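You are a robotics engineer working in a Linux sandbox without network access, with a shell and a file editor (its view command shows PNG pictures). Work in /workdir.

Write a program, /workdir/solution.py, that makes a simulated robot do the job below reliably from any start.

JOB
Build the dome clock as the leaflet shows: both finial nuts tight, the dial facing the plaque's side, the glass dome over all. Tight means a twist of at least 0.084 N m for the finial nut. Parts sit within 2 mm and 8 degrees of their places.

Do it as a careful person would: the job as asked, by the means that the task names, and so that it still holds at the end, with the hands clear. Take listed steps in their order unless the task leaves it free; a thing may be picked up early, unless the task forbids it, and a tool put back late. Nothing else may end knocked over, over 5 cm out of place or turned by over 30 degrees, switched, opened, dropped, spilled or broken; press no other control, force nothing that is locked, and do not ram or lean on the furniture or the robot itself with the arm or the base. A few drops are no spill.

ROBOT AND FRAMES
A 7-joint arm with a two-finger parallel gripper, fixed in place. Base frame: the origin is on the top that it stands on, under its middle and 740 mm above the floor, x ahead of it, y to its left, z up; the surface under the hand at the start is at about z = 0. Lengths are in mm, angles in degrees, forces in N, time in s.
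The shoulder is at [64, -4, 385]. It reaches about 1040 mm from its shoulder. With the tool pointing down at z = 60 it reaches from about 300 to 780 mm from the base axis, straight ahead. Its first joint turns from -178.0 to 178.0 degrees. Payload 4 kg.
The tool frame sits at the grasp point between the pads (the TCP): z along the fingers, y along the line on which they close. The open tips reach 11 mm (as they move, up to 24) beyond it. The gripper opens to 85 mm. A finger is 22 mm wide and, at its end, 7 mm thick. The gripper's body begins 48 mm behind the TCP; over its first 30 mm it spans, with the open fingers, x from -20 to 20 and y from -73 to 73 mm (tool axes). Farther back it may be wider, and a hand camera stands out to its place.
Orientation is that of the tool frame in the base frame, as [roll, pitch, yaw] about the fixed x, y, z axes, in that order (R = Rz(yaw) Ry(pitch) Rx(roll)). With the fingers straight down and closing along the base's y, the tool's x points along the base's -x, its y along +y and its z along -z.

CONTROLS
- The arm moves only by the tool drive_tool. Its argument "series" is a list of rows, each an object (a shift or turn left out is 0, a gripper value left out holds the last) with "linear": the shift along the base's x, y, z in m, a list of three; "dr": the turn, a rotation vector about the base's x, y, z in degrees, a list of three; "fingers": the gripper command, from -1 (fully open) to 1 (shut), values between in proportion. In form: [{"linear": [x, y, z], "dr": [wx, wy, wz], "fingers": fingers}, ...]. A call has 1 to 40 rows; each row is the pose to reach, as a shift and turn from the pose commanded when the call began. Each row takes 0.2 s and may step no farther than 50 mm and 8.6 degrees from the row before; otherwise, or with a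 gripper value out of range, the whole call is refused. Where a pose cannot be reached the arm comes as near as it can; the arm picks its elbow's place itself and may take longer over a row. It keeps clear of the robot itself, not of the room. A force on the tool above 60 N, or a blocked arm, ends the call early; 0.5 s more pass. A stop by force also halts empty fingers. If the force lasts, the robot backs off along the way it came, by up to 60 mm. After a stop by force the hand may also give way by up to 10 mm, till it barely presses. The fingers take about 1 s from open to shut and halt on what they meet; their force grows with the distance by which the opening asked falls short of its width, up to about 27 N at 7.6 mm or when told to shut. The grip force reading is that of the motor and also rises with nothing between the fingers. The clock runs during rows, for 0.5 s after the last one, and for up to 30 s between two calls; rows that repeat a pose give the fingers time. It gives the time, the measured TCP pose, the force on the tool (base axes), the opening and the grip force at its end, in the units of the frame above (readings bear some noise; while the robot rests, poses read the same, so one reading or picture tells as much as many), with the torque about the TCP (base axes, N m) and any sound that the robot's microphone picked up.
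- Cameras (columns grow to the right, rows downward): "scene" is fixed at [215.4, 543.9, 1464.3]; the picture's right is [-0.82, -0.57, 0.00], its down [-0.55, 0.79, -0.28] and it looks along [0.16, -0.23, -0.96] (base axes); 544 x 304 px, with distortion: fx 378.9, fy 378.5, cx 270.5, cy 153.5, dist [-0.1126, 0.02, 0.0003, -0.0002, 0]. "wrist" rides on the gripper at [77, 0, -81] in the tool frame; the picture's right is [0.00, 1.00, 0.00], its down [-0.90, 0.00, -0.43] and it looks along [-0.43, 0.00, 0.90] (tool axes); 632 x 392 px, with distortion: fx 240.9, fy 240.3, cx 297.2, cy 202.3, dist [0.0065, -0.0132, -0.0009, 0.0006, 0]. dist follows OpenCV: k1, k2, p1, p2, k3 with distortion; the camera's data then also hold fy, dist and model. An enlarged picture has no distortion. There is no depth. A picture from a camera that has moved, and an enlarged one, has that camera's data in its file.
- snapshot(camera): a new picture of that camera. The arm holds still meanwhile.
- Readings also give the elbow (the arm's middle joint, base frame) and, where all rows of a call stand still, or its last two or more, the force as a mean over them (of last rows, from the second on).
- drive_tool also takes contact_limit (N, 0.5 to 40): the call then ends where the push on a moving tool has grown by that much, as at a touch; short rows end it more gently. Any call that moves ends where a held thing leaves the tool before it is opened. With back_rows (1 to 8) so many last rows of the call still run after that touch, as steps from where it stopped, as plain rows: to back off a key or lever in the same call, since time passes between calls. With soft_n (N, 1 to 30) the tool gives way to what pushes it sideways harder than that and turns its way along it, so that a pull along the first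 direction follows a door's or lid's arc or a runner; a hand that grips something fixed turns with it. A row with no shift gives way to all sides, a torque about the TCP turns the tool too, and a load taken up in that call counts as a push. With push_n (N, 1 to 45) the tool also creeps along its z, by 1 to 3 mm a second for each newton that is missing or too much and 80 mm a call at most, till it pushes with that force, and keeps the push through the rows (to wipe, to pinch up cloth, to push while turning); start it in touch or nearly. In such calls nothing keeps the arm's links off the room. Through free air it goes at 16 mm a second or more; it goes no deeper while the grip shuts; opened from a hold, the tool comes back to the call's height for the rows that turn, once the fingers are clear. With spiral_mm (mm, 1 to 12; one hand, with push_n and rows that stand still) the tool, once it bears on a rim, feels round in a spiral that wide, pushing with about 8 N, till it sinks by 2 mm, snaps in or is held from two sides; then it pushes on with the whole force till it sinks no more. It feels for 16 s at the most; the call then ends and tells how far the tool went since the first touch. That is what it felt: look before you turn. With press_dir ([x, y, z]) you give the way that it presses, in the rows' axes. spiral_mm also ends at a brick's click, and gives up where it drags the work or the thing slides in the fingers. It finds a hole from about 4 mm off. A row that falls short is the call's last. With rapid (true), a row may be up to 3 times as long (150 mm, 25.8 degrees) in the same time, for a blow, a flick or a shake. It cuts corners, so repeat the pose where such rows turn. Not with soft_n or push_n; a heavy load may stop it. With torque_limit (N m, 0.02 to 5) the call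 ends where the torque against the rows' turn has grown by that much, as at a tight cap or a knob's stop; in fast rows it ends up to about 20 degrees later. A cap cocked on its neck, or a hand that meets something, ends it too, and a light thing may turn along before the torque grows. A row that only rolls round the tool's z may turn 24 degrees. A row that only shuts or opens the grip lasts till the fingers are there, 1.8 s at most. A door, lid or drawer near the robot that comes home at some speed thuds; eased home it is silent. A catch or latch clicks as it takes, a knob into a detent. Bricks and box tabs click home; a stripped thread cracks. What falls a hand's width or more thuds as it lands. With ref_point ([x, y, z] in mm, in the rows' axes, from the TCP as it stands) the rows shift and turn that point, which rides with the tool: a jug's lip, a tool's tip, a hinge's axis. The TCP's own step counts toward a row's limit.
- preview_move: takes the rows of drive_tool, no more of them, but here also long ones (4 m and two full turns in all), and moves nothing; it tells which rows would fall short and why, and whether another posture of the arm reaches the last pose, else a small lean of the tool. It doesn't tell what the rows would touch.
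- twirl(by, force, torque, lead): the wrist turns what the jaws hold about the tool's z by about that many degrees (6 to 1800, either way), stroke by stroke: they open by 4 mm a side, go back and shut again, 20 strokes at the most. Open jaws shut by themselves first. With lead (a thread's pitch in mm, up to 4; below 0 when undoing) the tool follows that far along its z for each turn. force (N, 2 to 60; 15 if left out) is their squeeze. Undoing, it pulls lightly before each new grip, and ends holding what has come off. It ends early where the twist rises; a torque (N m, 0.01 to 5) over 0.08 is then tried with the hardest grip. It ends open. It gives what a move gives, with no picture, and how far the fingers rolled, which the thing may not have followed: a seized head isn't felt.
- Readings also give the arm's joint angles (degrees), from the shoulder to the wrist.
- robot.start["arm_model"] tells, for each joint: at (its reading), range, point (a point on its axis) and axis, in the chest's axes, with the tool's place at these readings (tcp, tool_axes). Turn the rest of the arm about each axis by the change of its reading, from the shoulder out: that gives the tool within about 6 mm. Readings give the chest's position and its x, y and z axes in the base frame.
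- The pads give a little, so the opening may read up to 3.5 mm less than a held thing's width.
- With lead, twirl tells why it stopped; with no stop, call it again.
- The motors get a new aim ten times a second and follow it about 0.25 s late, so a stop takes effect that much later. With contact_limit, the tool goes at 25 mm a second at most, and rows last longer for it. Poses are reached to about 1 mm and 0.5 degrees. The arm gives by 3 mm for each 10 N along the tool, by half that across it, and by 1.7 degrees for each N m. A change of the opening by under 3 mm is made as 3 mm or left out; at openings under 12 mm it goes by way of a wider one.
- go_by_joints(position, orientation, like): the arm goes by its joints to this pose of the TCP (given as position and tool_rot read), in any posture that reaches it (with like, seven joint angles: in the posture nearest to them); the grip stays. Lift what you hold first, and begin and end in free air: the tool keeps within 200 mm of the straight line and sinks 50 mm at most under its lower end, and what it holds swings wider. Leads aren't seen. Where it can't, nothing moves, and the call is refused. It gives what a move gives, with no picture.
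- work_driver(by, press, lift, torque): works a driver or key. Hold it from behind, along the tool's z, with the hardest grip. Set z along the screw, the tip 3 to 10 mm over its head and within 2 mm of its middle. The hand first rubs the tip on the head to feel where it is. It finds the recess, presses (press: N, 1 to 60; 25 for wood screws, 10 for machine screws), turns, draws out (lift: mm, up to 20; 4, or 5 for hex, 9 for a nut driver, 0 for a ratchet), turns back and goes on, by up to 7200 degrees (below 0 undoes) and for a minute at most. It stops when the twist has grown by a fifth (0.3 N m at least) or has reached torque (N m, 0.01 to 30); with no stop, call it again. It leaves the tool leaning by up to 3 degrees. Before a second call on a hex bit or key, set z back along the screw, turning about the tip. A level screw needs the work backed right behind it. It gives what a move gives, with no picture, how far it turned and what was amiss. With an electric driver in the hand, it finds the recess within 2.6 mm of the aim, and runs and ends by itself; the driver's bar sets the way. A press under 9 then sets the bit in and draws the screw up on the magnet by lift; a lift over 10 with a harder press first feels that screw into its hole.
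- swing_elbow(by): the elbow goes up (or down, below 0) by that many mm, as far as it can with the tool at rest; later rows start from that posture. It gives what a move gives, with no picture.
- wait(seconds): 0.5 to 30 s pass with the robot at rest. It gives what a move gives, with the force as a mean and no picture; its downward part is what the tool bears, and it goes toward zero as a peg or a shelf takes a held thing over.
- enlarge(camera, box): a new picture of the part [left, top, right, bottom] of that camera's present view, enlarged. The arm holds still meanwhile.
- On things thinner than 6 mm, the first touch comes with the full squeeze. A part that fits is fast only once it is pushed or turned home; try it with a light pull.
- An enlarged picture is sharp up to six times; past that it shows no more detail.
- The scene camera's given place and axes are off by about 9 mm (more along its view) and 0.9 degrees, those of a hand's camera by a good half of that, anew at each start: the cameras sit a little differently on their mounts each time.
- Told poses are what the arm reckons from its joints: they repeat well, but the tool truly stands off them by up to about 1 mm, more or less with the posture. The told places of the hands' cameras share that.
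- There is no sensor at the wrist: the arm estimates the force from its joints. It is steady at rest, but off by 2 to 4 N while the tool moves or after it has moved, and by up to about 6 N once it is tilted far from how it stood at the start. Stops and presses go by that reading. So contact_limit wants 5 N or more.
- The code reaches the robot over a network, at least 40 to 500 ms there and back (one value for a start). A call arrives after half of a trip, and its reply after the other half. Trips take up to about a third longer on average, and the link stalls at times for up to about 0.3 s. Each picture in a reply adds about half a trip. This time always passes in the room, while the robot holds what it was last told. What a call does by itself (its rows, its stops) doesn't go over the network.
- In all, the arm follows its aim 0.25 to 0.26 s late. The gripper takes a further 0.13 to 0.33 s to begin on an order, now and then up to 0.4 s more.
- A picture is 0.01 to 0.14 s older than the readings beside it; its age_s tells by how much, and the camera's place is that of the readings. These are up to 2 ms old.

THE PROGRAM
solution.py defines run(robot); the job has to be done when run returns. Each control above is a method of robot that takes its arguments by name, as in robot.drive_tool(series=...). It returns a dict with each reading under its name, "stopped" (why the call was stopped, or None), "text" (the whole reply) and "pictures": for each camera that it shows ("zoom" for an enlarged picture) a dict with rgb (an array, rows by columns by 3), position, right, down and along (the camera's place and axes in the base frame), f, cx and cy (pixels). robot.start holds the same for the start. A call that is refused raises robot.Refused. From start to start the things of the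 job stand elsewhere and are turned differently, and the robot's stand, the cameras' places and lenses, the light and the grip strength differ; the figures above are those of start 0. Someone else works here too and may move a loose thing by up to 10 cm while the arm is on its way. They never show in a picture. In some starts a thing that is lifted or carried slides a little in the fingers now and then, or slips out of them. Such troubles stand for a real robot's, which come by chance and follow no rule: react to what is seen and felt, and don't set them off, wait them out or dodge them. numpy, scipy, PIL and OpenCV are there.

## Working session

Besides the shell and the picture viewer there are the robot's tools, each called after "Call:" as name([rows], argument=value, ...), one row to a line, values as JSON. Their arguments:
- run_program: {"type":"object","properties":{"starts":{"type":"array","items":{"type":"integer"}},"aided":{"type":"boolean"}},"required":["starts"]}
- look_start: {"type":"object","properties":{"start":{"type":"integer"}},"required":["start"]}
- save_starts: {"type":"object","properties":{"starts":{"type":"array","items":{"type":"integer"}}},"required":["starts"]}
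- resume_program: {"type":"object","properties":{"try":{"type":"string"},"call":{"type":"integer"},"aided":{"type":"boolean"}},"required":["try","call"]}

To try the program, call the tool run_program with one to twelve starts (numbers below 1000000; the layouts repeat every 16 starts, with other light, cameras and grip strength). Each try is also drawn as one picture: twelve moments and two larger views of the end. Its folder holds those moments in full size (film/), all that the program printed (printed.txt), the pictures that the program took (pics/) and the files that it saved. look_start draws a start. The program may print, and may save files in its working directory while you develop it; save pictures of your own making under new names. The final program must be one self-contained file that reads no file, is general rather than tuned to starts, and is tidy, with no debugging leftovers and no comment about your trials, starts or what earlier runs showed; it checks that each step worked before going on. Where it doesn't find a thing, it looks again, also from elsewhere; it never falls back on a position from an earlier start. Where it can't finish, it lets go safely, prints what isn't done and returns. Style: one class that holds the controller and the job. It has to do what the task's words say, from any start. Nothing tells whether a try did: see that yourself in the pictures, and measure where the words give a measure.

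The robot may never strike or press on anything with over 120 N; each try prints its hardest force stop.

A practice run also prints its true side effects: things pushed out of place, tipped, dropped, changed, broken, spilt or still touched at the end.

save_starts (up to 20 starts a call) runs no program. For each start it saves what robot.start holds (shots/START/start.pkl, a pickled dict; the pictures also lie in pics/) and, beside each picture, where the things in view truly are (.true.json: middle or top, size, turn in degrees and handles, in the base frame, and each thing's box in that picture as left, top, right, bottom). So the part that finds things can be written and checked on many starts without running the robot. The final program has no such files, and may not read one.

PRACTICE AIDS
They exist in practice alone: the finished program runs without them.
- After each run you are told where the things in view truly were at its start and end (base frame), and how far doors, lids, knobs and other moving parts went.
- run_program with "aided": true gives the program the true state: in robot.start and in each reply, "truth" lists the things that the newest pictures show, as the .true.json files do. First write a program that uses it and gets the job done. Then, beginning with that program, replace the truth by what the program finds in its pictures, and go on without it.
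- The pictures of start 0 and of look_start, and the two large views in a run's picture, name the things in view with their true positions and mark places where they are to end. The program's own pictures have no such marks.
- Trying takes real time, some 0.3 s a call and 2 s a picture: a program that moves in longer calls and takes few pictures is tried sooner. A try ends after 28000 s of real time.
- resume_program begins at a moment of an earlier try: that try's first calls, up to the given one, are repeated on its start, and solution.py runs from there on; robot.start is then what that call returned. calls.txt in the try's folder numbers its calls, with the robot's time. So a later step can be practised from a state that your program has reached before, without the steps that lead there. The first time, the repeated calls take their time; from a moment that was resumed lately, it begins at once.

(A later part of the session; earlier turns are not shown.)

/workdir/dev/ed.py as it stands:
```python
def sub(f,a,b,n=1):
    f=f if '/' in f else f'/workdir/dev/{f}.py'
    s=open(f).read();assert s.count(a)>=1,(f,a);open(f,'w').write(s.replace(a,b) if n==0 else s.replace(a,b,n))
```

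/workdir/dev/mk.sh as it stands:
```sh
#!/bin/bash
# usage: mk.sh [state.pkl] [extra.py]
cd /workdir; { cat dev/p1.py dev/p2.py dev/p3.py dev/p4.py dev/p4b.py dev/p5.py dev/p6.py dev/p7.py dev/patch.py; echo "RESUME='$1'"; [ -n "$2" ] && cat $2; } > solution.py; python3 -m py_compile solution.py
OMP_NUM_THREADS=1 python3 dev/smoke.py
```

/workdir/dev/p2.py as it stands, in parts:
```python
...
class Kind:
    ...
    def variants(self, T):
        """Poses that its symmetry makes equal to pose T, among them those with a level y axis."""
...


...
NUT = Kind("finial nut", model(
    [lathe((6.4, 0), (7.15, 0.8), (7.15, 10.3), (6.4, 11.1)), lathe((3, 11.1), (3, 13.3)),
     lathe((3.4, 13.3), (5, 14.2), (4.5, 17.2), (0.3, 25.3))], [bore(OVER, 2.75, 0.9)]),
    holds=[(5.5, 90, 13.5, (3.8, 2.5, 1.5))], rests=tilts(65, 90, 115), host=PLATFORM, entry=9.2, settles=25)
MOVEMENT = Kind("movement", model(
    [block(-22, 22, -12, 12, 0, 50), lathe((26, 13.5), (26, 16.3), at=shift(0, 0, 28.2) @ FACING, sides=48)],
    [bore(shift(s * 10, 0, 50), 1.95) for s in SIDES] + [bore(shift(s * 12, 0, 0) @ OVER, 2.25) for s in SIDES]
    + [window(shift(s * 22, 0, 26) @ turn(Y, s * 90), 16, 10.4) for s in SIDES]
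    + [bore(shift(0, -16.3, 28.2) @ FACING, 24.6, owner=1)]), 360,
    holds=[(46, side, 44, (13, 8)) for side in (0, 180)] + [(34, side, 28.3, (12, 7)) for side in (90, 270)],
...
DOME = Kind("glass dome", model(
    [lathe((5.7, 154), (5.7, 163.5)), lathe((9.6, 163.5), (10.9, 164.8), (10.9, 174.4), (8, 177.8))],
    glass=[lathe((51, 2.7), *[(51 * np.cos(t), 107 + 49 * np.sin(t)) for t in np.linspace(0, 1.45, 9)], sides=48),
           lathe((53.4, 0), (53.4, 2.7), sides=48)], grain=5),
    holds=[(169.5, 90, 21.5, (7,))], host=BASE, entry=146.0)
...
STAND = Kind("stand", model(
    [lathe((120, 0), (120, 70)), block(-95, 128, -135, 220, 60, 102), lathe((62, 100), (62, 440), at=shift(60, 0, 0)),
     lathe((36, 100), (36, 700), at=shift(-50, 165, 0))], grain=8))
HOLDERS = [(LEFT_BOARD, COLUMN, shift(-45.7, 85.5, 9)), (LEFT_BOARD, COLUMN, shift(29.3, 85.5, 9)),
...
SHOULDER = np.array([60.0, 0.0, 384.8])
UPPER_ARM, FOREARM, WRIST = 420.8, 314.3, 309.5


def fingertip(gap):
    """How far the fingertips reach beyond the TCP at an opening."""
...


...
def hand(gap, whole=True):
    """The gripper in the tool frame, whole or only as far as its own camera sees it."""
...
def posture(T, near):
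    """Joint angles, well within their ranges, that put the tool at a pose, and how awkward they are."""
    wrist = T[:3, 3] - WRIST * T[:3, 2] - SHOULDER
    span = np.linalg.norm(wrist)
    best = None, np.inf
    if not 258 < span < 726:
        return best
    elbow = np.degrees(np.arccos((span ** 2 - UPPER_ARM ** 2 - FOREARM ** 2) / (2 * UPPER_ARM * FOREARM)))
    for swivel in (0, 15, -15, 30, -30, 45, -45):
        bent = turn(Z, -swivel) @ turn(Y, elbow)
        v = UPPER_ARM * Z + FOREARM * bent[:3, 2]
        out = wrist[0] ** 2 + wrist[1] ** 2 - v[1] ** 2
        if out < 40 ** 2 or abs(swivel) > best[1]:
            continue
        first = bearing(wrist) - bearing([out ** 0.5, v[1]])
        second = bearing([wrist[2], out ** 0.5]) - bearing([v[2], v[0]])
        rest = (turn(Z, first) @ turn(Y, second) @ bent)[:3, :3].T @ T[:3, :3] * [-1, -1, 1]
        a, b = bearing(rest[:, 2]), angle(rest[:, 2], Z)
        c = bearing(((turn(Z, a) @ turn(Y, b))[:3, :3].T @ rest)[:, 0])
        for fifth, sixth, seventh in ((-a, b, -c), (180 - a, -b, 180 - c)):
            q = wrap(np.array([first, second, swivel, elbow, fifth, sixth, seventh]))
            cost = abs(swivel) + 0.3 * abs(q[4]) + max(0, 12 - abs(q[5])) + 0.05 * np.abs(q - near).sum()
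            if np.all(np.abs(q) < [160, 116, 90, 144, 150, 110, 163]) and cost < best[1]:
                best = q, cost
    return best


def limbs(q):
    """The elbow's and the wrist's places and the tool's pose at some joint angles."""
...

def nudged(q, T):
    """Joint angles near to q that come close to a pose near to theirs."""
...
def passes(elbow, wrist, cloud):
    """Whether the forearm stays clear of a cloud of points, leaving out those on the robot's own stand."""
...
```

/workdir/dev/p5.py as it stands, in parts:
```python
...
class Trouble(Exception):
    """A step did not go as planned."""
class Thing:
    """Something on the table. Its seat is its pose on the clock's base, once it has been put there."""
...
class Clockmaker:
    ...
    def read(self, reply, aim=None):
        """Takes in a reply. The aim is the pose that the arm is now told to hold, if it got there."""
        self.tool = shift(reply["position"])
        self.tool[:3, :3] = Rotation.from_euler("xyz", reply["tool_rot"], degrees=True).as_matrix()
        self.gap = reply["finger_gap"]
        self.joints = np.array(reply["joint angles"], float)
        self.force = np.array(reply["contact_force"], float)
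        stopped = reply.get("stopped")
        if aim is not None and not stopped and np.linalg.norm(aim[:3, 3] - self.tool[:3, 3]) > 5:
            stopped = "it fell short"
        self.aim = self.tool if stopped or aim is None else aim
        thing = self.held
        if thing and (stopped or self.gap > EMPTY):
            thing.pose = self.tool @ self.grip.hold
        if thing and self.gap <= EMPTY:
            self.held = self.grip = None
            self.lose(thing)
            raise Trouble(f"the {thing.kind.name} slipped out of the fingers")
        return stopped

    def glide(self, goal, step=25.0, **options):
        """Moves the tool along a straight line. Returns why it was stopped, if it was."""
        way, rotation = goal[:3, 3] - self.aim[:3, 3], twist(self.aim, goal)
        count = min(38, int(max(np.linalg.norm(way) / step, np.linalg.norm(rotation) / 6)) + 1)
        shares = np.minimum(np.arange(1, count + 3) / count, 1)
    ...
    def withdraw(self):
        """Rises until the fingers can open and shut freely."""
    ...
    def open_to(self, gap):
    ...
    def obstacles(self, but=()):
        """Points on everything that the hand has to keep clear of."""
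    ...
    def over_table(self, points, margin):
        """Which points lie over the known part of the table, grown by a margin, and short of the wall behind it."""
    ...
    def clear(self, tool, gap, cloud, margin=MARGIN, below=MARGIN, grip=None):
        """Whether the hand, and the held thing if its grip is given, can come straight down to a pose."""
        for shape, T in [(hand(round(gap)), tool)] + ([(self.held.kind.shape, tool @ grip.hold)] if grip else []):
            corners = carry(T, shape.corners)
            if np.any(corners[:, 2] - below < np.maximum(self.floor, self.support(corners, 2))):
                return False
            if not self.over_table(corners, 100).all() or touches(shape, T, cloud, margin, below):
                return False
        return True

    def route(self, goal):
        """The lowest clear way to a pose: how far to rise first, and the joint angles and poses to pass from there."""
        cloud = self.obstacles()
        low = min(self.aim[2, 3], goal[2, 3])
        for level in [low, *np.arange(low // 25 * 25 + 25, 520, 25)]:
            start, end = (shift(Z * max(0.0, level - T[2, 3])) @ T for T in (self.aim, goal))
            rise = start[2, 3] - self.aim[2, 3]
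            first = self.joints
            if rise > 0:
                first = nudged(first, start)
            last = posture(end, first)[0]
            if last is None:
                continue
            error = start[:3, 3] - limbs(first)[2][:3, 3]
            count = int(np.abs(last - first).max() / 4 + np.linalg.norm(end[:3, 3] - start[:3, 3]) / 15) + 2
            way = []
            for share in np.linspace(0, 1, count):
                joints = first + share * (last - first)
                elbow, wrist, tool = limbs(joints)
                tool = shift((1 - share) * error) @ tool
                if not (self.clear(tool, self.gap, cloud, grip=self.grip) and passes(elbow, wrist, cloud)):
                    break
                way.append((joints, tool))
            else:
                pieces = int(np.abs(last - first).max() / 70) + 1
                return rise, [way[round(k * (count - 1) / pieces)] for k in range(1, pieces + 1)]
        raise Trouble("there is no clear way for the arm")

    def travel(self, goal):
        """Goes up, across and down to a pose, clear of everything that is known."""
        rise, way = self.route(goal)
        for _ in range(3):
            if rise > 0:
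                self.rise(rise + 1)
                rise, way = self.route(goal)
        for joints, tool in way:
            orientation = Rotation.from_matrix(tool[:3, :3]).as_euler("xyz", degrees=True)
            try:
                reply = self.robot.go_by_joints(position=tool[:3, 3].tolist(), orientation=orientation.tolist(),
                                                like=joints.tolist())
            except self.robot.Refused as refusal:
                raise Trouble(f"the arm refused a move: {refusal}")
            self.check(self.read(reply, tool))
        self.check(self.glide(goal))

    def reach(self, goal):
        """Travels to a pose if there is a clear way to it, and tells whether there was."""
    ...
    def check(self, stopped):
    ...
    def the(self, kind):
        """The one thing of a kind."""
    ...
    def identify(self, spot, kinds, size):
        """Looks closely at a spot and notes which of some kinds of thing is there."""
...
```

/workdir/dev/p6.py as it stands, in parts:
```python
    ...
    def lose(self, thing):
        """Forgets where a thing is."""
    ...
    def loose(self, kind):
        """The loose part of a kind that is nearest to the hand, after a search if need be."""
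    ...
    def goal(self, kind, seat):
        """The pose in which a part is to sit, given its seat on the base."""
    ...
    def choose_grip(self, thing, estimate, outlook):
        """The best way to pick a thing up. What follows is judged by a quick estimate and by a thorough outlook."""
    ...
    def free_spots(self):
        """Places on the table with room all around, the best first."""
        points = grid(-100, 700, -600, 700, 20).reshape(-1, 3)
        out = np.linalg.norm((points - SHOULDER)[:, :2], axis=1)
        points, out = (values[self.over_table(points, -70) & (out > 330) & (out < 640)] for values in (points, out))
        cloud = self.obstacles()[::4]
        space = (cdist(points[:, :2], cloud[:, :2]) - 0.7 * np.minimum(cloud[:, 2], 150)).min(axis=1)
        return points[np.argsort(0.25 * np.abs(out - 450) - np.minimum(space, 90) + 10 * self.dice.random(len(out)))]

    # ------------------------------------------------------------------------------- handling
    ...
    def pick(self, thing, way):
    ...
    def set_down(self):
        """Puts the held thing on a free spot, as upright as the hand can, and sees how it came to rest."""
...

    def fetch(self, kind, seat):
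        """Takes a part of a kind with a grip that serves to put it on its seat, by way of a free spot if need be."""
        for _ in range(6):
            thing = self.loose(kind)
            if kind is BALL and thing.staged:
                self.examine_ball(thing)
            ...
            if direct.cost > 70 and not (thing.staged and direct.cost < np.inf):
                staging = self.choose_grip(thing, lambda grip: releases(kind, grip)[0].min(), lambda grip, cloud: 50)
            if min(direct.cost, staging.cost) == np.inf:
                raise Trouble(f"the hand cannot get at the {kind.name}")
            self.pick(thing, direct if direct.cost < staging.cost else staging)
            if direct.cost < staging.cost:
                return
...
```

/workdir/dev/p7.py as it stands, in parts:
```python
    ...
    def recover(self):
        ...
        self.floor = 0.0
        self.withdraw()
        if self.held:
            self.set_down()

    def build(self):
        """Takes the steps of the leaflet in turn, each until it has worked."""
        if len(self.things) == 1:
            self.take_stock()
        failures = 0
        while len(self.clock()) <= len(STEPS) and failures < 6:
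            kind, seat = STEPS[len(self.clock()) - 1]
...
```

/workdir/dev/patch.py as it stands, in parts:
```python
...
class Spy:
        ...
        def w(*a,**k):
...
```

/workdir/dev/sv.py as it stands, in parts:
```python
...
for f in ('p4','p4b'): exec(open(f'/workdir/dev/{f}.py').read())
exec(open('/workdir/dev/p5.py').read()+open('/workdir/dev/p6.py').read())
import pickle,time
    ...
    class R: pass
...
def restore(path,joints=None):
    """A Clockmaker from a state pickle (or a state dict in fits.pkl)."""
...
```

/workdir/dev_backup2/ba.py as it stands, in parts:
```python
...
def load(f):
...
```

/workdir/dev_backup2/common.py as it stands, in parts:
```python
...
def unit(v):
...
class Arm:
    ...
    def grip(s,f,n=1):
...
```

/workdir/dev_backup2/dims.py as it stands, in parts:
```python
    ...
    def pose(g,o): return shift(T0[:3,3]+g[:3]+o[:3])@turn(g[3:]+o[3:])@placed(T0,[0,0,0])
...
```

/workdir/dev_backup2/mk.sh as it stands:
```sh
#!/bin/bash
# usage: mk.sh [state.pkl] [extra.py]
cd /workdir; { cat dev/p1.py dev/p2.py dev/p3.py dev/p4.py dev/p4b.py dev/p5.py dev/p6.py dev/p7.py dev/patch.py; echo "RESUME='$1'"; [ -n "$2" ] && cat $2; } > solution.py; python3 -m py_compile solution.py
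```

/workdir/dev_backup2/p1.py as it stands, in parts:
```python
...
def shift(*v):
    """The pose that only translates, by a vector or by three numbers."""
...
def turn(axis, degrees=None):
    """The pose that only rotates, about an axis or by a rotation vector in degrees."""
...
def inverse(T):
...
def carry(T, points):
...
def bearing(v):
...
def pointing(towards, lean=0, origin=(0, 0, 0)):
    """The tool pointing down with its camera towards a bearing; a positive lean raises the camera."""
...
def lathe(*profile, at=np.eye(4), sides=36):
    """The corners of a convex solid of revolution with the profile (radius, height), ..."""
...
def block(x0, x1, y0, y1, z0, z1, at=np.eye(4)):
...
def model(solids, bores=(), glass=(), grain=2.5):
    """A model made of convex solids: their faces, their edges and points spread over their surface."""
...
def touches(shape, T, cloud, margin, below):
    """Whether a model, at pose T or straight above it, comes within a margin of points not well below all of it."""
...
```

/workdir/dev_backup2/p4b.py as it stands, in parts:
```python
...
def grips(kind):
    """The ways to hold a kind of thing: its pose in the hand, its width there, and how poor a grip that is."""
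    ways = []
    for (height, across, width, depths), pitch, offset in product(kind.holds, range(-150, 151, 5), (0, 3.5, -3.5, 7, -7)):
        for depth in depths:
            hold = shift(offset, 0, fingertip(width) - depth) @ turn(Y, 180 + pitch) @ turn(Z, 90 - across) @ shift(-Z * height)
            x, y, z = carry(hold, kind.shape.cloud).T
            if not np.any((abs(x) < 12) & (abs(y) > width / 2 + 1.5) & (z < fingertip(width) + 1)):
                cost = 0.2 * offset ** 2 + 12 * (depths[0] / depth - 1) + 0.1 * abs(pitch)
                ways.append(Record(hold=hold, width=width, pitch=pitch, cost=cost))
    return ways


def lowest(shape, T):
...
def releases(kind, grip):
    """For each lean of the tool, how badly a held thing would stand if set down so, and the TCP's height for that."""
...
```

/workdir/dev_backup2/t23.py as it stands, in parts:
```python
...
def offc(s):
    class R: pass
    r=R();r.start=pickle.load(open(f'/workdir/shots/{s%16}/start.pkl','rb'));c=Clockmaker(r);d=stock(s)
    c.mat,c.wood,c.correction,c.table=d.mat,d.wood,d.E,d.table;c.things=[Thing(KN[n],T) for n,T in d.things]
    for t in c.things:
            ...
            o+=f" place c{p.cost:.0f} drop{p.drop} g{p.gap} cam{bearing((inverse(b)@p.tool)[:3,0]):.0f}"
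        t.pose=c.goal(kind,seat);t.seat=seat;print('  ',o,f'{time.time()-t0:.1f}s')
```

```bash
cd /workdir && python3 - <<'E'
exec(open('/workdir/dev/ed.py').read())
sub('p2','''    [lathe((120, 0), (120, 70)), block(-95, 128, -135, 220, 60, 102), lathe((62, 100), (62, 440), at=shift(60, 0, 0)),
     lathe((36, 100), (36, 700), at=shift(-50, 165, 0))], grain=8))''','''    [lathe((111, 0), (111, 70)), block(-95, 122, -134, 217, 66, 101), lathe((36, 100), (36, 700), at=shift(-50, 165, 0)),
     lathe((54, 100), (72, 360), (72, 440), at=shift(62, 0, 0))], grain=6))''')
sub('p2',"if np.all(np.abs(q) < [160, 116, 90, 144, 150, 110, 163]) and cost < best[1]:","if np.all(np.abs(q) < [160, 116, 90, 144, 150, 110, 163]) and q[0] < MAST and cost < best[1]:")
sub('p2',"UPPER_ARM, FOREARM, WRIST = 420.8, 314.3, 309.5\n","UPPER_ARM, FOREARM, WRIST = 420.8, 314.3, 309.5\nMAST = 92.0  # beyond this angle of the first joint the upper arm nears the mast on the robot's stand\n")
E
cat > /tmp/a.py <<'E'
exec(open('/workdir/dev/sv.py').read())
c=restore('/workdir/runs/023_start49/state_950.pkl');t=c.loose(NUT)
def way(w):
    if w.cost==np.inf: return 'none'
    T=w.tool;return f"c{w.cost:.0f} pitch{w.grip.pitch} hold{w.grip.hold[:3,3].round(1)} gap{w.gap} z{T[:3,2].round(2)} x{T[:3,0].round(2)} q{posture(T,c.joints)[0].round()}"
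for drop in ([],[DOME],[STAND],[DOME,STAND]):
    keep=c.things;c.things=[x for x in keep if x.kind not in drop]
    t0=time.time();print([k.name for k in drop],way(c.choose_grip(t,lambda g:releases(NUT,g)[0].min(),lambda g,cl:50)),time.time()-t0);c.things=keep
t=c.the(DOME);print(way(c.choose_grip(t,lambda g:releases(DOME,g)[0].min(),lambda g,cl:50)))
E
OMP_NUM_THREADS=1 python3 /tmp/a.py
python3 - <<'E'
exec(open('/workdir/dev/ed.py').read())
sub('t23',"c.things=[Thing(KN[n],T) for n,T in d.things]","c.things=[Thing(KN[n],T) for n,T in d.things];c.table=np.array([[-700,-390],[550,300.]]);c.mat=c.mat@turn(Z,180*(c.mat[:3,1]@c.mat[:3,3]<0));c.wall=365")
sub('t23',"t.pose=c.goal(kind,seat);t.seat=seat;print('  ',o,f'{time.time()-t0:.1f}s')","t.pose=c.goal(kind,seat);t.seat=seat\n        if 'NONE' in o or kind in(NUT,DOME,MOVEMENT) or tilt>3: print('  ',o,f'{time.time()-t0:.1f}s')")
E
(OMP_NUM_THREADS=1 timeout 560 python3 dev/t23.py 33 36 37 38 > /tmp/o1 2>&1 &  OMP_NUM_THREADS=1 timeout 560 python3 dev/t23.py 41 43 46 47 > /tmp/o2 2>&1; wait); cat /tmp/o1 /tmp/o2 | cut -c1-170
```

```text
[] none 0.4102640151977539
['glass dome'] none 0.29681992530822754
['stand'] none 0.2823517322540283
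['glass dome', 'stand'] c104 pitch35 hold[-3.8  0.  25.2] gap22.5 z[-0.56 -0.6  -0.57] x[-0.39 -0.42  0.82] q[  44.   75.   15.  123.   -5.   36. -160.] 0.4495711326599121
c57 pitch-10 hold[-29.4   0.  184.2] gap30.5 z[-0.17 -0.05 -0.98] x[-0.95 -0.25  0.17] q[ -11.   18.    0.  141.    9.   30. -162.]
33 [[140.0, 380.0], [160.0, 400.0]]
   lum ball t23 stage c13 p-10 x2 w16 g25 lean-13/0 rel10 c3 | direct c41 p5 x-3 w16 g25 lean-5/0 place c29 drop4 g25 cam87 15.8s
   lum ball t23 stage c57 p30 x11 w16 g25 lean-9/11 rel-30 c4 | direct c42 p5 x-3 w16 g25 lean-5/0 place c30 drop4 g25 cam-93 18.1s
   lum ball t21 stage c12 p-20 x-6 w16 g25 lean-1/0 rel20 c3 | direct c55 p10 x-2 w16 g25 lean-10/0 place c35 drop4 g25 cam102 12.5s
Traceback (most recent call last):
  File "<string>", line 150, in travel
AttributeError: 'R' object has no attribute 'go_by_joints'

During handling of the above exception, another exception occurred:

Traceback (most recent call last):
  File "/workdir/dev/t23.py", line 15, in <module>
    t=c.loose(kind);t0=time.time();tilt=angle(t.pose[:3,2],Z);o=f"{kind.name[-8:]:8s} t{tilt:.0f} "
  File "<string>", line 428, in loose
  File "<string>", line 416, in search
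  File "<string>", line 238, in survey
  File "<string>", line 228, in overlook
  File "<string>", line 152, in travel
AttributeError: 'R' object has no attribute 'Refused'
41 [[400.0, 400.0], [360.0, 440.0]]
    carrier t24 direct c13 p0 x-0 w12 g21 lean-24/0 place c6 drop0.7 g21 cam-90 0.5s
   nial nut t90 stage c53 p-80 x-12 w13.5 g22.5 lean-10/0 rel68 c23 | direct c12 p0 x-0 w13.5 g22.5 lean0/0 place c6 drop0.7 g22.5 cam-43 1.1s
   nial nut t90 stage c86 p55 x1 w13.5 g22.5 lean35/-0 rel-30 c51 | direct c13 p0 x-0 w13.5 g22.5 lean0/0 place c5 drop0.7 g22.5 cam-43 1.1s
   movement t87 stage c160 p-90 x-42 w44 g50 lean3/-1 rel10 c102 | direct c14 p0 x-0 w44 g53 lean0/0 place c6 drop0.7 g53 cam-90 1.6s
   ass dome t0 direct c14 p5 x15 w21.5 g30.5 lean-5/0 place c6 drop0.7 g30.5 cam-43 0.7s
43 [[240.0, 400.0], [280.0, 420.0]]
   uard cup t31 stage c10 p0 x-0 w23.5 g32.5 lean-31/0 rel0 c1 | direct c12 p0 x-0 w23.5 g32.5 lean0/0 place c5 drop0.7 g32.5 cam0 0.8s
   nial nut t89 stage c54 p30 x-4 w13.5 g22.5 lean59/-0 rel-10 c28 | direct c12 p0 x-0 w13.5 g22.5 lean0/0 place c5 drop0.7 g22.5 cam0 1.1s
   nial nut t90 stage c45 p25 x-5 w13.5 g22.5 lean65/-0 rel-8 c22 | direct c12 p0 x-0 w13.5 g22.5 lean0/0 place c4 drop0.7 g22.5 cam0 0.9s
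   movement t87 stage c121 p80 x42 w44 g53 lean7/1 rel0 c101 | direct c12 p0 x-0 w44 g53 lean0/0 place c8 drop0.7 g53 cam-90 0.7s
   ass dome t0 direct c11 p0 x-0 w21.5 g30.5 lean-0/-0 place c4 drop0.7 g30.5 cam0 0.6s
46 [[360.0, -340.0], [320.0, -360.0]]
   n plinth t46 stage c46 p-65 x-12 w16.5 g25.5 lean19/0 rel62 c13 | direct c28 p0 x3 w16.5 g25.5 lean0/0 place c22 drop6 g25.5 cam179 12.6s
   nial nut t90 stage c53 p30 x-4 w13.5 g22.5 lean60/-0 rel-10 c28 | direct c10 p0 x-0 w13.5 g22.5 lean0/0 place c4 drop0.7 g22.5 cam-46 1.1s
   nial nut t89 stage c49 p30 x-4 w13.5 g22.5 lean59/-0 rel-10 c28 | direct c8 p0 x-0 w13.5 g22.5 lean0/0 place c3 drop0.7 g22.5 cam-46 1.2s
   movement t180 stage NONEdirect c10 p0 x-0 w44 g53 lean0/0 place c7 drop0.7 g53 cam90 0.3s
   ass dome t0 direct c11 p0 x-0 w21.5 g30.5 lean0/-0 place c3 drop0.7 g30.5 cam-46 0.6s
47 [[380.0, 340.0], [340.0, 360.0]]
    carrier t25 direct c11 p0 x-0 w12 g21 lean25/0 place c5 drop0.7 g21 cam-90 0.3s
   nial nut t90 stage c48 p25 x-5 w13.5 g22.5 lean65/-0 rel-8 c22 | direct c10 p0 x-0 w13.5 g22.5 lean0/0 place c6 drop0.7 g22.5 cam-139 1.0s
   nial nut t89 stage c77 p-90 x-12 w13.5 g22.5 lean1/0 rel68 c34 | direct c14 p0 x-0 w13.5 g22.5 lean0/0 place c6 drop0.7 g22.5 cam-139 1.0s
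   movement t0 direct c12 p0 x-0 w44 g53 lean0/0 place c5 drop0.7 g53 cam-90 0.1s
   ass dome t0 direct c13 p0 x-0 w21.5 g30.5 lean-0/-0 place c5 drop0.7 g30.5 cam-79 0.6s
```

```bash
cd /workdir && cat > /tmp/a.py <<'E'
exec(open('/workdir/dev/sv.py').read())
c=restore('/workdir/runs/023_start49/state_950.pkl');t=c.loose(NUT)
c.things=[x for x in c.things if x.kind is not DOME];cloud=c.obstacles(but=[t])
keep=c.things;c.things=[x for x in keep if x.kind is not STAND]
w=c.choose_grip(t,lambda g:releases(NUT,g)[0].min(),lambda g,cl:50);c.things=keep
for gap in (19.5,13.5):
  H=hand(round(gap))
  for i,h in enumerate(H.hulls):
    m=model([h.corners],grain=50)
    if touches(m,w.tool,cloud,1,1): print(gap,i,carry(w.tool,h.corners).min(0).round(1))
for skew in (-5,-10,-15,-20,-30):
    a=shift(w.tool[:3,3]);T=a@turn(Z,skew)@inverse(a)@w.tool
    print(skew,[c.clear(T,g,cloud,m,1) for g,m in((22,1),(26,1),(26,4))],posture(T,c.joints)[0] is not None,posture(shift(50*Z)@T,c.joints)[0] is not None)
E
OMP_NUM_THREADS=1 python3 /tmp/a.py
```

```text
19.5 0 [122.3 -34.6   2.4]
19.5 2 [123.  -24.8   8.1]
19.5 6 [128.3   0.1  24.3]
19.5 12 [132.3 -41.8 111.4]
13.5 0 [124.4 -36.7   2.3]
13.5 2 [125.1 -26.9   8. ]
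13.5 6 [130.4  -2.   24.2]
13.5 12 [132.3 -41.8 111.4]
-5 [False, False, False] True True
-10 [False, False, False] True True
-15 [False, False, False] True True
-20 [False, False, False] True True
-30 [False, False, False] True True
```

```bash
cd /workdir && python3 - <<'E'
exec(open('/workdir/dev/ed.py').read())
sub('p2',"lathe((54, 100), (72, 360), (72, 440), at=shift(62, 0, 0))","lathe((53, 100), (53, 440), at=shift(62, 0, 0))")
sub('p4b','''    for (height, across, width, depths), pitch, offset in product(kind.holds, range(-150, 151, 5), (0, 3.5, -3.5, 7, -7)):
        for depth in depths:
            hold = shift(offset, 0, fingertip(width) - depth) @ turn(Y, 180 + pitch) @ turn(Z, 90 - across) @ shift(-Z * height)
            x, y, z = carry(hold, kind.shape.cloud).T
            if not np.any((abs(x) < 12) & (abs(y) > width / 2 + 1.5) & (z < fingertip(width) + 1)):
                cost = 0.2 * offset ** 2 + 12 * (depths[0] / depth - 1) + 0.1 * abs(pitch)
                ways.append(Record(hold=hold, width=width, pitch=pitch, cost=cost))
''','''    for (height, across, width, depths), pitch, offset in product(kind.holds, range(-150, 151, 5), (0, 3.5, -3.5, 7, -7)):
        for depth, skew in product(depths, (0, 18, -18) if kind is NUT else (0,)):
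            hold = (shift(offset, 0, fingertip(width) - depth) @ turn(Y, 180 + pitch) @ turn(X, skew)
                    @ turn(Z, 90 - across) @ shift(-Z * height))
            x, y, z = carry(hold, kind.shape.cloud).T
            askew = 0.17 * abs(skew)
            if not np.any((abs(x) < 12) & (abs(y) > (width + askew) / 2 + 1.5) & (z < fingertip(width) + 1)):
                cost = 0.2 * offset ** 2 + 12 * (depths[0] / depth - 1) + 0.1 * abs(pitch) + 3 * abs(skew)
                ways.append(Record(hold=hold, width=width + askew, pitch=pitch, cost=cost))
''')
E
cat > /tmp/a.py <<'E'
exec(open('/workdir/dev/sv.py').read())
c=restore('/workdir/runs/023_start49/state_950.pkl');t=c.loose(NUT)
def way(w):
    if w.cost==np.inf: return 'none'
    T=w.tool;return f"c{w.cost:.0f} pitch{w.grip.pitch} w{w.grip.width} hold{w.grip.hold[:3,3].round(1)} gap{w.gap} z{T[:3,2].round(2)} x{T[:3,0].round(2)} q{posture(T,c.joints)[0].round()}"
for drop in ([],[DOME]):
    keep=c.things;c.things=[x for x in keep if x.kind not in drop]
    t0=time.time();w=c.choose_grip(t,lambda g:releases(NUT,g)[0].min(),lambda g,cl:50);print([k.name for k in drop],way(w),time.time()-t0)
    if w.cost<1e9: print(c.route(shift(25*Z)@w.tool)[0])
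    c.things=keep
E
OMP_NUM_THREADS=1 python3 /tmp/a.py
```

```text
[] none 1.0618810653686523
['glass dome'] c144 pitch35 w13.5 hold[-3.8  0.  27.5] gap19.5 z[-0.56 -0.6  -0.57] x[-0.39 -0.42  0.82] q[  44.   75.   15.  123.   -5.   37. -160.] 0.6258695125579834Traceback (most recent call last):
  File "/tmp/a.py", line 9, in <module>
    if w.cost<1e9: print(c.route(shift(25*Z)@w.tool)[0])
                         ~~~~~~~^^^^^^^^^^^^^^^^^^^^
  File "<string>", line 138, in route
Trouble: there is no clear way for the arm
```

```bash
cd /workdir && cat >> /tmp/a.py <<'E'
E
python3 - <<'E'
s=open('/tmp/a.py').read().replace("print(c.route(shift(25*Z)@w.tool)[0])","""
        for dz in range(25,400,50):
            T=shift(dz*Z)@w.tool;q=posture(T,c.joints)[0];print(dz,None if q is None else q.round(),c.clear(T,19.5,c.obstacles()),c.joints.round())""")
open('/tmp/a.py','w').write(s)
E
OMP_NUM_THREADS=1 python3 /tmp/a.py; python3 -c "
import pickle;s=pickle.load(open('/workdir/shots/1/start.pkl','rb'))
for j in s['arm_model']['joints'] if isinstance(s['arm_model'],dict) and 'joints' in s['arm_model'] else [s['arm_model']]: print(j)" | cut -c1-900
```

```text
[] none 1.086503267288208
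['glass dome'] c144 pitch35 w13.5 hold[-3.8  0.  27.5] gap19.5 z[-0.56 -0.6  -0.57] x[-0.39 -0.42  0.82] q[  44.   75.   15.  123.   -5.   37. -160.] 0.5841748714447021
25 [  44.   71.   15.  125.   -3.   38. -162.] False [  56.   40.    0.  104.    0.   36. -128.]
75 [  55.   67.   30.  129.  -16.   45. -143.] False [  56.   40.    0.  104.    0.   36. -128.]
125 [  54.   57.   30.  131.   -8.   50. -149.] False [  56.   40.    0.  104.    0.   36. -128.]
175 [  54.   47.   30.  132.   -1.   57. -153.] False [  56.   40.    0.  104.    0.   36. -128.]
225 [  54.   38.   30.  132.    4.   66. -157.] False [  56.   40.    0.  104.    0.   36. -128.]
275 [  54.   28.   30.  130.    8.   76. -159.] False [  56.   40.    0.  104.    0.   36. -128.]
325 [  56.   20.   30.  127.   10.   87. -161.] False [  56.   40.    0.  104.    0.   36. -128.]
375 [  57.   13.   30.  122.   12.   98. -161.] False [  56.   40.    0.  104.    0.   36. -128.]
{'at': [-28.68, 38.36, -55.48, 84.11, 32.21, 74.37, 150.34], 'range': [[-175.0, 175.0], [-126.0, 126.0], [-175.0, 175.0], [2.0, 145.0], [-175.0, 175.0], [-117.0, 117.0], [-175.0, 175.0]], 'point': [[60.0, 0.0, -128.3], [57.4, -4.7, 0.0], [168.9, -73.0, 165.0], [281.6, -130.5, 333.2], [454.1, -26.1, 280.4], [542.7, 24.6, 251.8], [542.8, 24.4, 84.4]], 'axis': [[0.0, 0.0, 1.0], [0.4799, 0.8773, 0.0], [-0.5445, 0.2979, -0.7841], [-0.2949, 0.8072, 0.5114], [-0.837, -0.4763, 0.2693], [-0.4952, 0.8688, -0.0023], [-0.0012, 0.002, 1.0]], 'slides': [False, False, False, False, False, False, False], 'tcp': [543.0, 24.1, -57.7], 'tool_axes': [[-1.0, -0.0004, -0.0012], [-0.0004, 1.0, -0.002], [0.0012, -0.002, -1.0]]}
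```

```bash
cd /workdir && python3 - <<'E'
exec(open('/workdir/dev/ed.py').read())
sub('p2',"lathe((53, 100), (53, 440), at=shift(62, 0, 0))","lathe((46, 100), (46, 440), at=shift(60, 0, 0))")
sub('p5','''            if not self.over_table(corners, 100).all() or touches(shape, T, cloud, margin, below):
''','''            if not self.over_table(corners, 100).all() or np.linalg.norm((corners - SHOULDER)[:, :2], axis=1).min() < 80:
                return False
            if touches(shape, T, cloud, margin, below):
''')
sub('p6','''        return points[np.argsort(0.25 * np.abs(out - 450) - np.minimum(space, 90) + 10 * self.dice.random(len(out)))]
''','''        awkward = 0.25 * np.abs(out - 450) + 0.8 * np.maximum(bearing((points - SHOULDER).T) - 55, 0)
        return points[np.argsort(awkward - np.minimum(space, 90) + 10 * self.dice.random(len(out)))]
''')
sub('p6','''        self.lose(thing)
        self.open_to(85)
        self.floor = kind.shape.radius
        thing = self.identify(best.spot, [kind], 8 + 1.3 * kind.shape.radius)
        self.floor = 0.0
        if thing:
            thing.staged = True
''','''        self.withdraw()
        self.open_to(85)
        if kind is not DOME:
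            self.lose(thing)
            self.floor = kind.shape.radius
            thing = self.identify(best.spot, [kind], 8 + 1.3 * kind.shape.radius)
            self.floor = 0.0
        if thing:
            thing.staged = True
''')
sub('p6','''    def fetch(self, kind, seat):''','''    def staging(self, thing):
        """The best way to pick a thing up in order to set it down elsewhere."""
        return self.choose_grip(thing, lambda grip: releases(thing.kind, grip)[0].min(), lambda grip, cloud: 50)

    def make_room(self, thing):
        """Sets aside a loose part that keeps the hand from a thing."""
        options = []
        for other in list(self.things):
            distance = np.linalg.norm(other.pose[:2, 3] - thing.pose[:2, 3])
            if other is not thing and other.kind.holds and other.seat is None and distance < 260:
                self.things.remove(other)
                helps = self.staging(thing).cost < np.inf
                self.things.append(other)
                if helps or distance < 45 + other.kind.shape.radius:
                    options.append((distance - 300 * helps, other))
        for _, other in sorted(options, key=lambda option: option[0]):
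            way = self.staging(other)
            if way.cost < np.inf:
                self.pick(other, way)
                return self.set_down()
        raise Trouble(f"the hand cannot get at the {thing.kind.name}")

    def fetch(self, kind, seat):''')
sub('p6','''                staging = self.choose_grip(thing, lambda grip: releases(kind, grip)[0].min(), lambda grip, cloud: 50)
            if min(direct.cost, staging.cost) == np.inf:
                raise Trouble(f"the hand cannot get at the {kind.name}")
''','''                staging = self.staging(thing)
            if min(direct.cost, staging.cost) == np.inf:
                self.make_room(thing)
                continue
''')
E
cat > /tmp/a.py <<'E'
exec(open('/workdir/dev/sv.py').read())
c=restore('/workdir/runs/023_start49/state_950.pkl');t=c.loose(NUT)
def way(w):
    if w.cost==np.inf: return 'none'
    T=w.tool;return f"c{w.cost:.0f} pitch{w.grip.pitch} w{w.grip.width} hold{w.grip.hold[:3,3].round(1)} gap{w.gap} z{T[:3,2].round(2)} x{T[:3,0].round(2)} q{posture(T,c.joints)[0].round()}"
for drop in ([],[DOME]):
    keep=c.things;c.things=[x for x in keep if x.kind not in drop]
    t0=time.time();w=c.staging(t);print([k.name for k in drop],way(w),time.time()-t0)
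    if w.cost<1e9: print(c.route(shift(25*Z)@w.tool)[0])
    c.things=keep
print(c.free_spots()[:5])
E
OMP_NUM_THREADS=1 python3 /tmp/a.py
```

```text
[] none 0.6256701946258545
['glass dome'] none 0.4545459747314453
[[460. 180.   0.]
 [480. 220.   0.]
 [460. 200.   0.]
 [480. 200.   0.]
 [440. 180.   0.]]
```

```bash
cd /workdir && cat > /tmp/a.py <<'E'
exec(open('/workdir/dev/sv.py').read())
c=restore('/workdir/runs/023_start49/state_950.pkl');t=c.loose(NUT)
c.things=[x for x in c.things if x.kind is not DOME];cloud=c.obstacles(but=[t])
poses=np.array(NUT.variants(t.pose));R=[]
for g in grips(NUT):
    for p in poses:
        T=p@inverse(g.hold)
        if T[2,2]>-.3 or abs(T[2,1])>.1 or lowest(hand(round(g.width)),T)<1: continue
        q=posture(T,c.joints)[0]
        if q is None: continue
        C=carry(T,hand(20).corners);r=np.linalg.norm((C-SHOULDER)[:,:2],axis=1)
        low=C[C[:,2]<101]
        R.append((round(np.degrees(np.arcsin(T[2,0]))),round(bearing(-T[:3,2])),round(g.width,1),round(g.cost),round(r.min()),round(low[:,0].min(),1),touches(hand(round(g.width+6)),T,cloud,1,1),touches(hand(round(g.width+6)),T,carry(p,NUT.shape.cloud),1,1),posture(shift(50*Z)@T,q)[0] is not None,q.round().tolist()))
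R.sort(key=lambda r:-r[4]);print(len(R));seen=set()
for r in R:
    if (r[:2],r[6:8]) not in seen and r[4]>60: seen.add((r[:2],r[6:8]));print(r)
E
OMP_NUM_THREADS=1 python3 /tmp/a.py | sed 's/np\.[a-zA-Z0-9_]*//g' | head -30
```

```text
111
(65, 29, 16.6, 85, 71, (127.3), , , True, [30.0, 81.0, 15.0, 110.0, -6.0, 55.0, -162.0])
(60, 29, 16.6, 85, 70, (126.1), , , True, [30.0, 77.0, 15.0, 115.0, -7.0, 48.0, -162.0])
(55, 29, 16.6, 86, 69, (125.0), , , True, [29.0, 74.0, 15.0, 120.0, -8.0, 42.0, -160.0])
(-35, 29, 16.6, 80, 68, (123.9), , , True, [13.0, 64.0, 0.0, 139.0, 40.0, 14.0, -26.0])
(-40, 29, 16.6, 80, 68, (124.5), , , True, [15.0, 65.0, 0.0, 134.0, 26.0, 21.0, -13.0])
(65, 47, 13.5, 19, 68, (124.0), , , True, [46.0, 81.0, 15.0, 114.0, -4.0, 50.0, -163.0])
(50, 29, 16.6, 74, 68, (123.3), , , True, [29.0, 71.0, 15.0, 125.0, -9.0, 34.0, -158.0])
(-40, 29, 16.6, 87, 67, (122.2), , , True, [15.0, 65.0, 0.0, 135.0, 27.0, 21.0, -14.0])
(-45, 29, 16.6, 87, 67, (123.0), , , True, [16.0, 67.0, 0.0, 130.0, 20.0, 29.0, -8.0])
(60, 47, 13.5, 19, 67, (123.2), , , True, [45.0, 78.0, 15.0, 118.0, -4.0, 43.0, -162.0])
(55, 47, 13.5, 32, 67, (122.9), , , True, [44.0, 75.0, 15.0, 123.0, -5.0, 37.0, -160.0])
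(-35, 29, 16.6, 76, 66, (120.9), , , False, [13.0, 64.0, 0.0, 140.0, 42.0, 14.0, -28.0])
(55, 47, 13.5, 13, 66, (121.6), , , True, [44.0, 75.0, 15.0, 123.0, -5.0, 36.0, -160.0])
(50, 47, 13.5, 20, 66, (121.6), , , True, [43.0, 73.0, 15.0, 128.0, -6.0, 29.0, -159.0])
(-45, 47, 13.5, 33, 64, (121.4), , , True, [30.0, 68.0, 0.0, 133.0, 30.0, 25.0, -15.0])
(-40, 47, 13.5, 26, 63, (122.5), , , True, [28.0, 67.0, 0.0, 137.0, 41.0, 19.0, -25.0])
(45, 47, 13.5, 21, 62, (120.9), , , True, [42.0, 70.0, 15.0, 133.0, -8.0, 22.0, -156.0])
(45, 29, 16.6, 75, 61, (122.4), , , True, [28.0, 69.0, 15.0, 130.0, -11.0, 27.0, -155.0])
```

```bash
cd /workdir && python3 - <<'E'
exec(open('/workdir/dev/ed.py').read())
sub('p5','''            if not self.over_table(corners, 100).all() or np.linalg.norm((corners - SHOULDER)[:, :2], axis=1).min() < 80:
''','''            near_arm = (np.linalg.norm((corners - SHOULDER)[:, :2], axis=1) < 85) & (corners[:, 2] > 90)
            if near_arm.any() or not self.over_table(corners, 100).all():
''')
E
cat > /tmp/a.py <<'E'
exec(open('/workdir/dev/sv.py').read())
c=restore('/workdir/runs/023_start49/state_950.pkl');t=c.loose(NUT)
def way(w):
    if w.cost==np.inf: return 'none'
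    T=w.tool;return f"c{w.cost:.0f} pitch{w.grip.pitch} w{w.grip.width} hold{w.grip.hold[:3,3].round(1)} gap{w.gap} z{T[:3,2].round(2)} x{T[:3,0].round(2)} q{posture(T,c.joints)[0].round()}"
for drop in ([],[DOME]):
    keep=c.things;c.things=[x for x in keep if x.kind not in drop]
    t0=time.time();w=c.staging(t);print([k.name for k in drop],way(w),time.time()-t0)
    if w.cost<1e9: r=c.route(shift(25*Z)@w.tool);print(r[0],r[1][-1][0].round(),r[1][-1][1][:3,3])
    c.things=keep
E
OMP_NUM_THREADS=1 python3 /tmp/a.py
```

```text
[] none 0.7347869873046875
['glass dome'] c256 pitch-55 w16.56 hold[-0.8  1.7 26. ] gap22.56 z[-0.5  -0.28 -0.82] x[ 0.72  0.4  -0.57] q[ 13.  64.   0. 139.  40.  14. -26.] 0.5512299537658691Traceback (most recent call last):
  File "/tmp/a.py", line 9, in <module>
    if w.cost<1e9: r=c.route(shift(25*Z)@w.tool);print(r[0],r[1][-1][0].round(),r[1][-1][1][:3,3])
                     ~~~~~~~^^^^^^^^^^^^^^^^^^^^
  File "<string>", line 141, in route
Trouble: there is no clear way for the arm
```

```bash
cd /workdir && python3 - <<'E'
exec(open('/workdir/dev/ed.py').read())
s=open('dev/p5.py').read();a=s.index('    def route(self, goal):');b=s.index('        for joints, tool in way:\n            orientation')
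s=s[:a]+'''    def above(self, T, level, cloud):
        """A clear pose at some level over pose T, if there is one. Where the arm needs it, it lies a little in or out."""
        up, out = Z * max(0.0, level - T[2, 3]), (T[:3, 3] - SHOULDER) * [1, 1, 0]
        reached = (T is self.aim and not up.any()) or posture(shift(up) @ T, self.joints)[0] is not None
        if reached and self.clear(shift(up) @ T, self.gap, cloud, grip=self.grip):
            return shift(up) @ T
        for distance in (40, 80, -40, -80) if not reached or np.linalg.norm(out) < 200 else ():
            *line, end = (shift(share * (up + distance * unit(out))) @ T for share in np.linspace(0.05, 1, 20))
            if (posture(end, self.joints)[0] is not None and self.clear(end, self.gap, cloud, grip=self.grip)
                    and all(self.clear(U, self.gap, cloud, 1, 1, self.grip) for U in line)):
                return end

    def route(self, goal):
        """The lowest clear way to a pose: the pose to rise to first, and the joint angles and poses to pass from there."""
        cloud = self.obstacles()
        low = min(self.aim[2, 3], goal[2, 3])
        for level in [low, *np.arange(low // 25 * 25 + 25, 520, 25)]:
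            start, end = (self.above(T, level, cloud) for T in (self.aim, goal))
            if start is None or end is None:
                continue
            first = self.joints if np.allclose(start, self.aim) else nudged(self.joints, start)
            last = posture(end, first)[0]
            if last is None:
                continue
            error = start[:3, 3] - limbs(first)[2][:3, 3]
            count = int(np.abs(last - first).max() / 4 + np.linalg.norm(end[:3, 3] - start[:3, 3]) / 15) + 2
            way = []
            for share in np.linspace(0, 1, count):
                joints = first + share * (last - first)
                elbow, wrist, tool = limbs(joints)
                tool = shift((1 - share) * error) @ tool
                if not (self.clear(tool, self.gap, cloud, grip=self.grip) and passes(elbow, wrist, cloud)):
                    break
                way.append((joints, tool))
            else:
                pieces = int(np.abs(last - first).max() / 70) + 1
                return start, [way[round(k * (count - 1) / pieces)] for k in range(1, pieces + 1)]
        raise Trouble("there is no clear way for the arm")

    def travel(self, goal):
        """Goes up, across and down to a pose, clear of everything that is known."""
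        start, way = self.route(goal)
        for _ in range(3):
            if not np.allclose(start, self.aim):
                self.check(self.glide(shift(Z) @ start))
                start, way = self.route(goal)
'''+s[b:]
open('dev/p5.py','w').write(s)
E
sed -i 's/print(r\[0\],/print(r[0][:3,3],/' /tmp/a.py; cat >> /tmp/a.py <<'E'
c.things=[x for x in keep if x.kind is not DOME]
c.aim=c.tool=shift(22*Z)@w.tool;c.joints=posture(c.aim,c.joints)[0];c.held=t;c.grip=w.grip;c.gap=14
r=c.route(pointing(0,0,(460,180,50)));print(r[0][:3,3],len(r[1]))
E
OMP_NUM_THREADS=1 python3 /tmp/a.py
```

```text
[] none 0.7109487056732178
['glass dome'] c256 pitch-55 w16.56 hold[-0.8  1.7 26. ] gap22.56 z[-0.5  -0.28 -0.82] x[ 0.72  0.4  -0.57] q[ 13.  64.   0. 139.  40.  14. -26.] 0.5137815475463867Traceback (most recent call last):
  File "/tmp/a.py", line 9, in <module>
    if w.cost<1e9: r=c.route(shift(25*Z)@w.tool);print(r[0][:3,3],r[1][-1][0].round(),r[1][-1][1][:3,3])
                     ~~~~~~~^^^^^^^^^^^^^^^^^^^^
  File "<string>", line 152, in route
Trouble: there is no clear way for the arm
```

```bash
cd /workdir && cat > /tmp/b.py <<'E'
exec(open('/workdir/dev/sv.py').read())
c=restore('/workdir/runs/023_start49/state_950.pkl');t=c.loose(NUT)
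c.things=[x for x in c.things if x.kind is not DOME];w=c.staging(t);G=shift(25*Z)@w.tool;cloud=c.obstacles()
for level in range(50,400,50):
    e=c.above(G,level,cloud);s=c.above(c.aim,level,cloud);print(level,None if s is None else s[:3,3].round(),None if e is None else (e[:3,3].round(),posture(e,c.joints)[0].round()))
    for d in (40,80):
        U=shift(Z*(level-G[2,3])+d*unit((G[:3,3]-SHOULDER)*[1,1,0]))@G;print('    ',d,posture(U,c.joints)[0] is not None,c.clear(U,c.gap,cloud),np.linalg.norm(U[:3,3]-WRIST*U[:3,2]-SHOULDER).round())
E
OMP_NUM_THREADS=1 python3 /tmp/b.py
```

```text
50 None (array([191., -39.,  53.]), array([ 10.,  57.,   0., 135.,  28.,  24.,  -9.]))
     40 True True 301.0
     80 True True 336.0
100 None (array([191., -39., 100.]), array([ 10.,  48.,   0., 136.,  22.,  31.,  -3.]))
     40 True True 292.0
     80 True True 328.0
150 None None
     40 True True 291.0
     80 True True 327.0
200 [317. 373. 200.] None
     40 True True 298.0
     80 True True 334.0
250 [317. 373. 250.] None
     40 True True 313.0
     80 True True 347.0
300 [317. 373. 300.] None
     40 True True 335.0
     80 True True 367.0
350 [317. 373. 350.] None
     40 True True 363.0
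     80 True True 393.0
```

```bash
cd /workdir && python3 - <<'E'
exec(open('/workdir/dev/ed.py').read())
s=open('dev/p5.py').read();a=s.index('    def above(self');b=s.index('        for joints, tool in way:\n            orientation')
s=s[:a]+'''    def stand_off(self, T, cloud):
        """Where to rise from a pose or to come down to it: at the pose itself or, close to the robot, farther out."""
        out = (T[:3, 3] - SHOULDER) * [1, 1, 0]
        for _ in range(int(190 - np.linalg.norm(out)) // 10 if T[2, 3] < 150 else 0):
            farther = shift(10 * unit(out) + 4 * Z) @ T
            if not self.clear(farther, self.gap, cloud, 1, 1, self.grip):
                break
            T = farther
        return T

    def route(self, goal):
        """The lowest clear way to a pose: the poses to glide to first, the joint angles and poses to pass, and the last glides."""
        cloud = self.obstacles()
        ends = [self.stand_off(T, cloud) for T in (self.aim, goal)]
        low = min(T[2, 3] for T in ends)
        for level in [low, *np.arange(low // 25 * 25 + 25, 520, 25)]:
            start, end = (shift(Z * max(0.0, level - T[2, 3])) @ T for T in ends)
            before = [T for T, previous in ((ends[0], self.aim), (start, ends[0])) if not np.allclose(T, previous)]
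            first = nudged(self.joints, start) if before else self.joints
            last = posture(end, first)[0]
            if last is None:
                continue
            error = start[:3, 3] - limbs(first)[2][:3, 3]
            count = int(np.abs(last - first).max() / 4 + np.linalg.norm(end[:3, 3] - start[:3, 3]) / 15) + 2
            way = []
            for share in np.linspace(0, 1, count):
                joints = first + share * (last - first)
                elbow, wrist, tool = limbs(joints)
                tool = shift((1 - share) * error) @ tool
                if not (self.clear(tool, self.gap, cloud, grip=self.grip) and passes(elbow, wrist, cloud)):
                    break
                way.append((joints, tool))
            else:
                pieces = int(np.abs(last - first).max() / 70) + 1
                after = [goal] if ends[1] is goal else [ends[1], goal]
                return before, [way[round(k * (count - 1) / pieces)] for k in range(1, pieces + 1)], after
        raise Trouble("there is no clear way for the arm")

    def travel(self, goal):
        """Goes up, across and down to a pose, clear of everything that is known."""
        before, way, after = self.route(goal)
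        for _ in range(3):
            if before:
                for T in before:
                    self.check(self.glide(shift(Z) @ T))
                before, way, after = self.route(goal)
'''+s[b:]
open('dev/p5.py','w').write(s)
sub('p5','''            self.check(self.read(reply, tool))
        self.check(self.glide(goal))
''','''            self.check(self.read(reply, tool))
        for T in after:
            self.check(self.glide(T))
''')
E
sed -i 's/print(r\[0\]\[:3,3\],/print([T[:3,3].round() for T in r[0]+r[2]],/' /tmp/a.py; OMP_NUM_THREADS=1 python3 /tmp/a.py; bash dev/mk.sh
```

```text
[] none 0.6913459300994873
['glass dome'] c256 pitch-55 w16.56 hold[-0.8  1.7 26. ] gap22.56 z[-0.5  -0.28 -0.82] x[ 0.72  0.4  -0.57] q[ 13.  64.   0. 139.  40.  14. -26.] 0.49950385093688965
[array([317., 373., 175.]), array([239., -53.,  89.]), array([153., -27.,  53.])] [  6.  35.   0. 128.  17.  51.   9.] [238.81 -52.87 175.  ]
[array([239., -53.,  86.]), array([239., -53., 125.]), array([460., 180.,  50.])] 1
```

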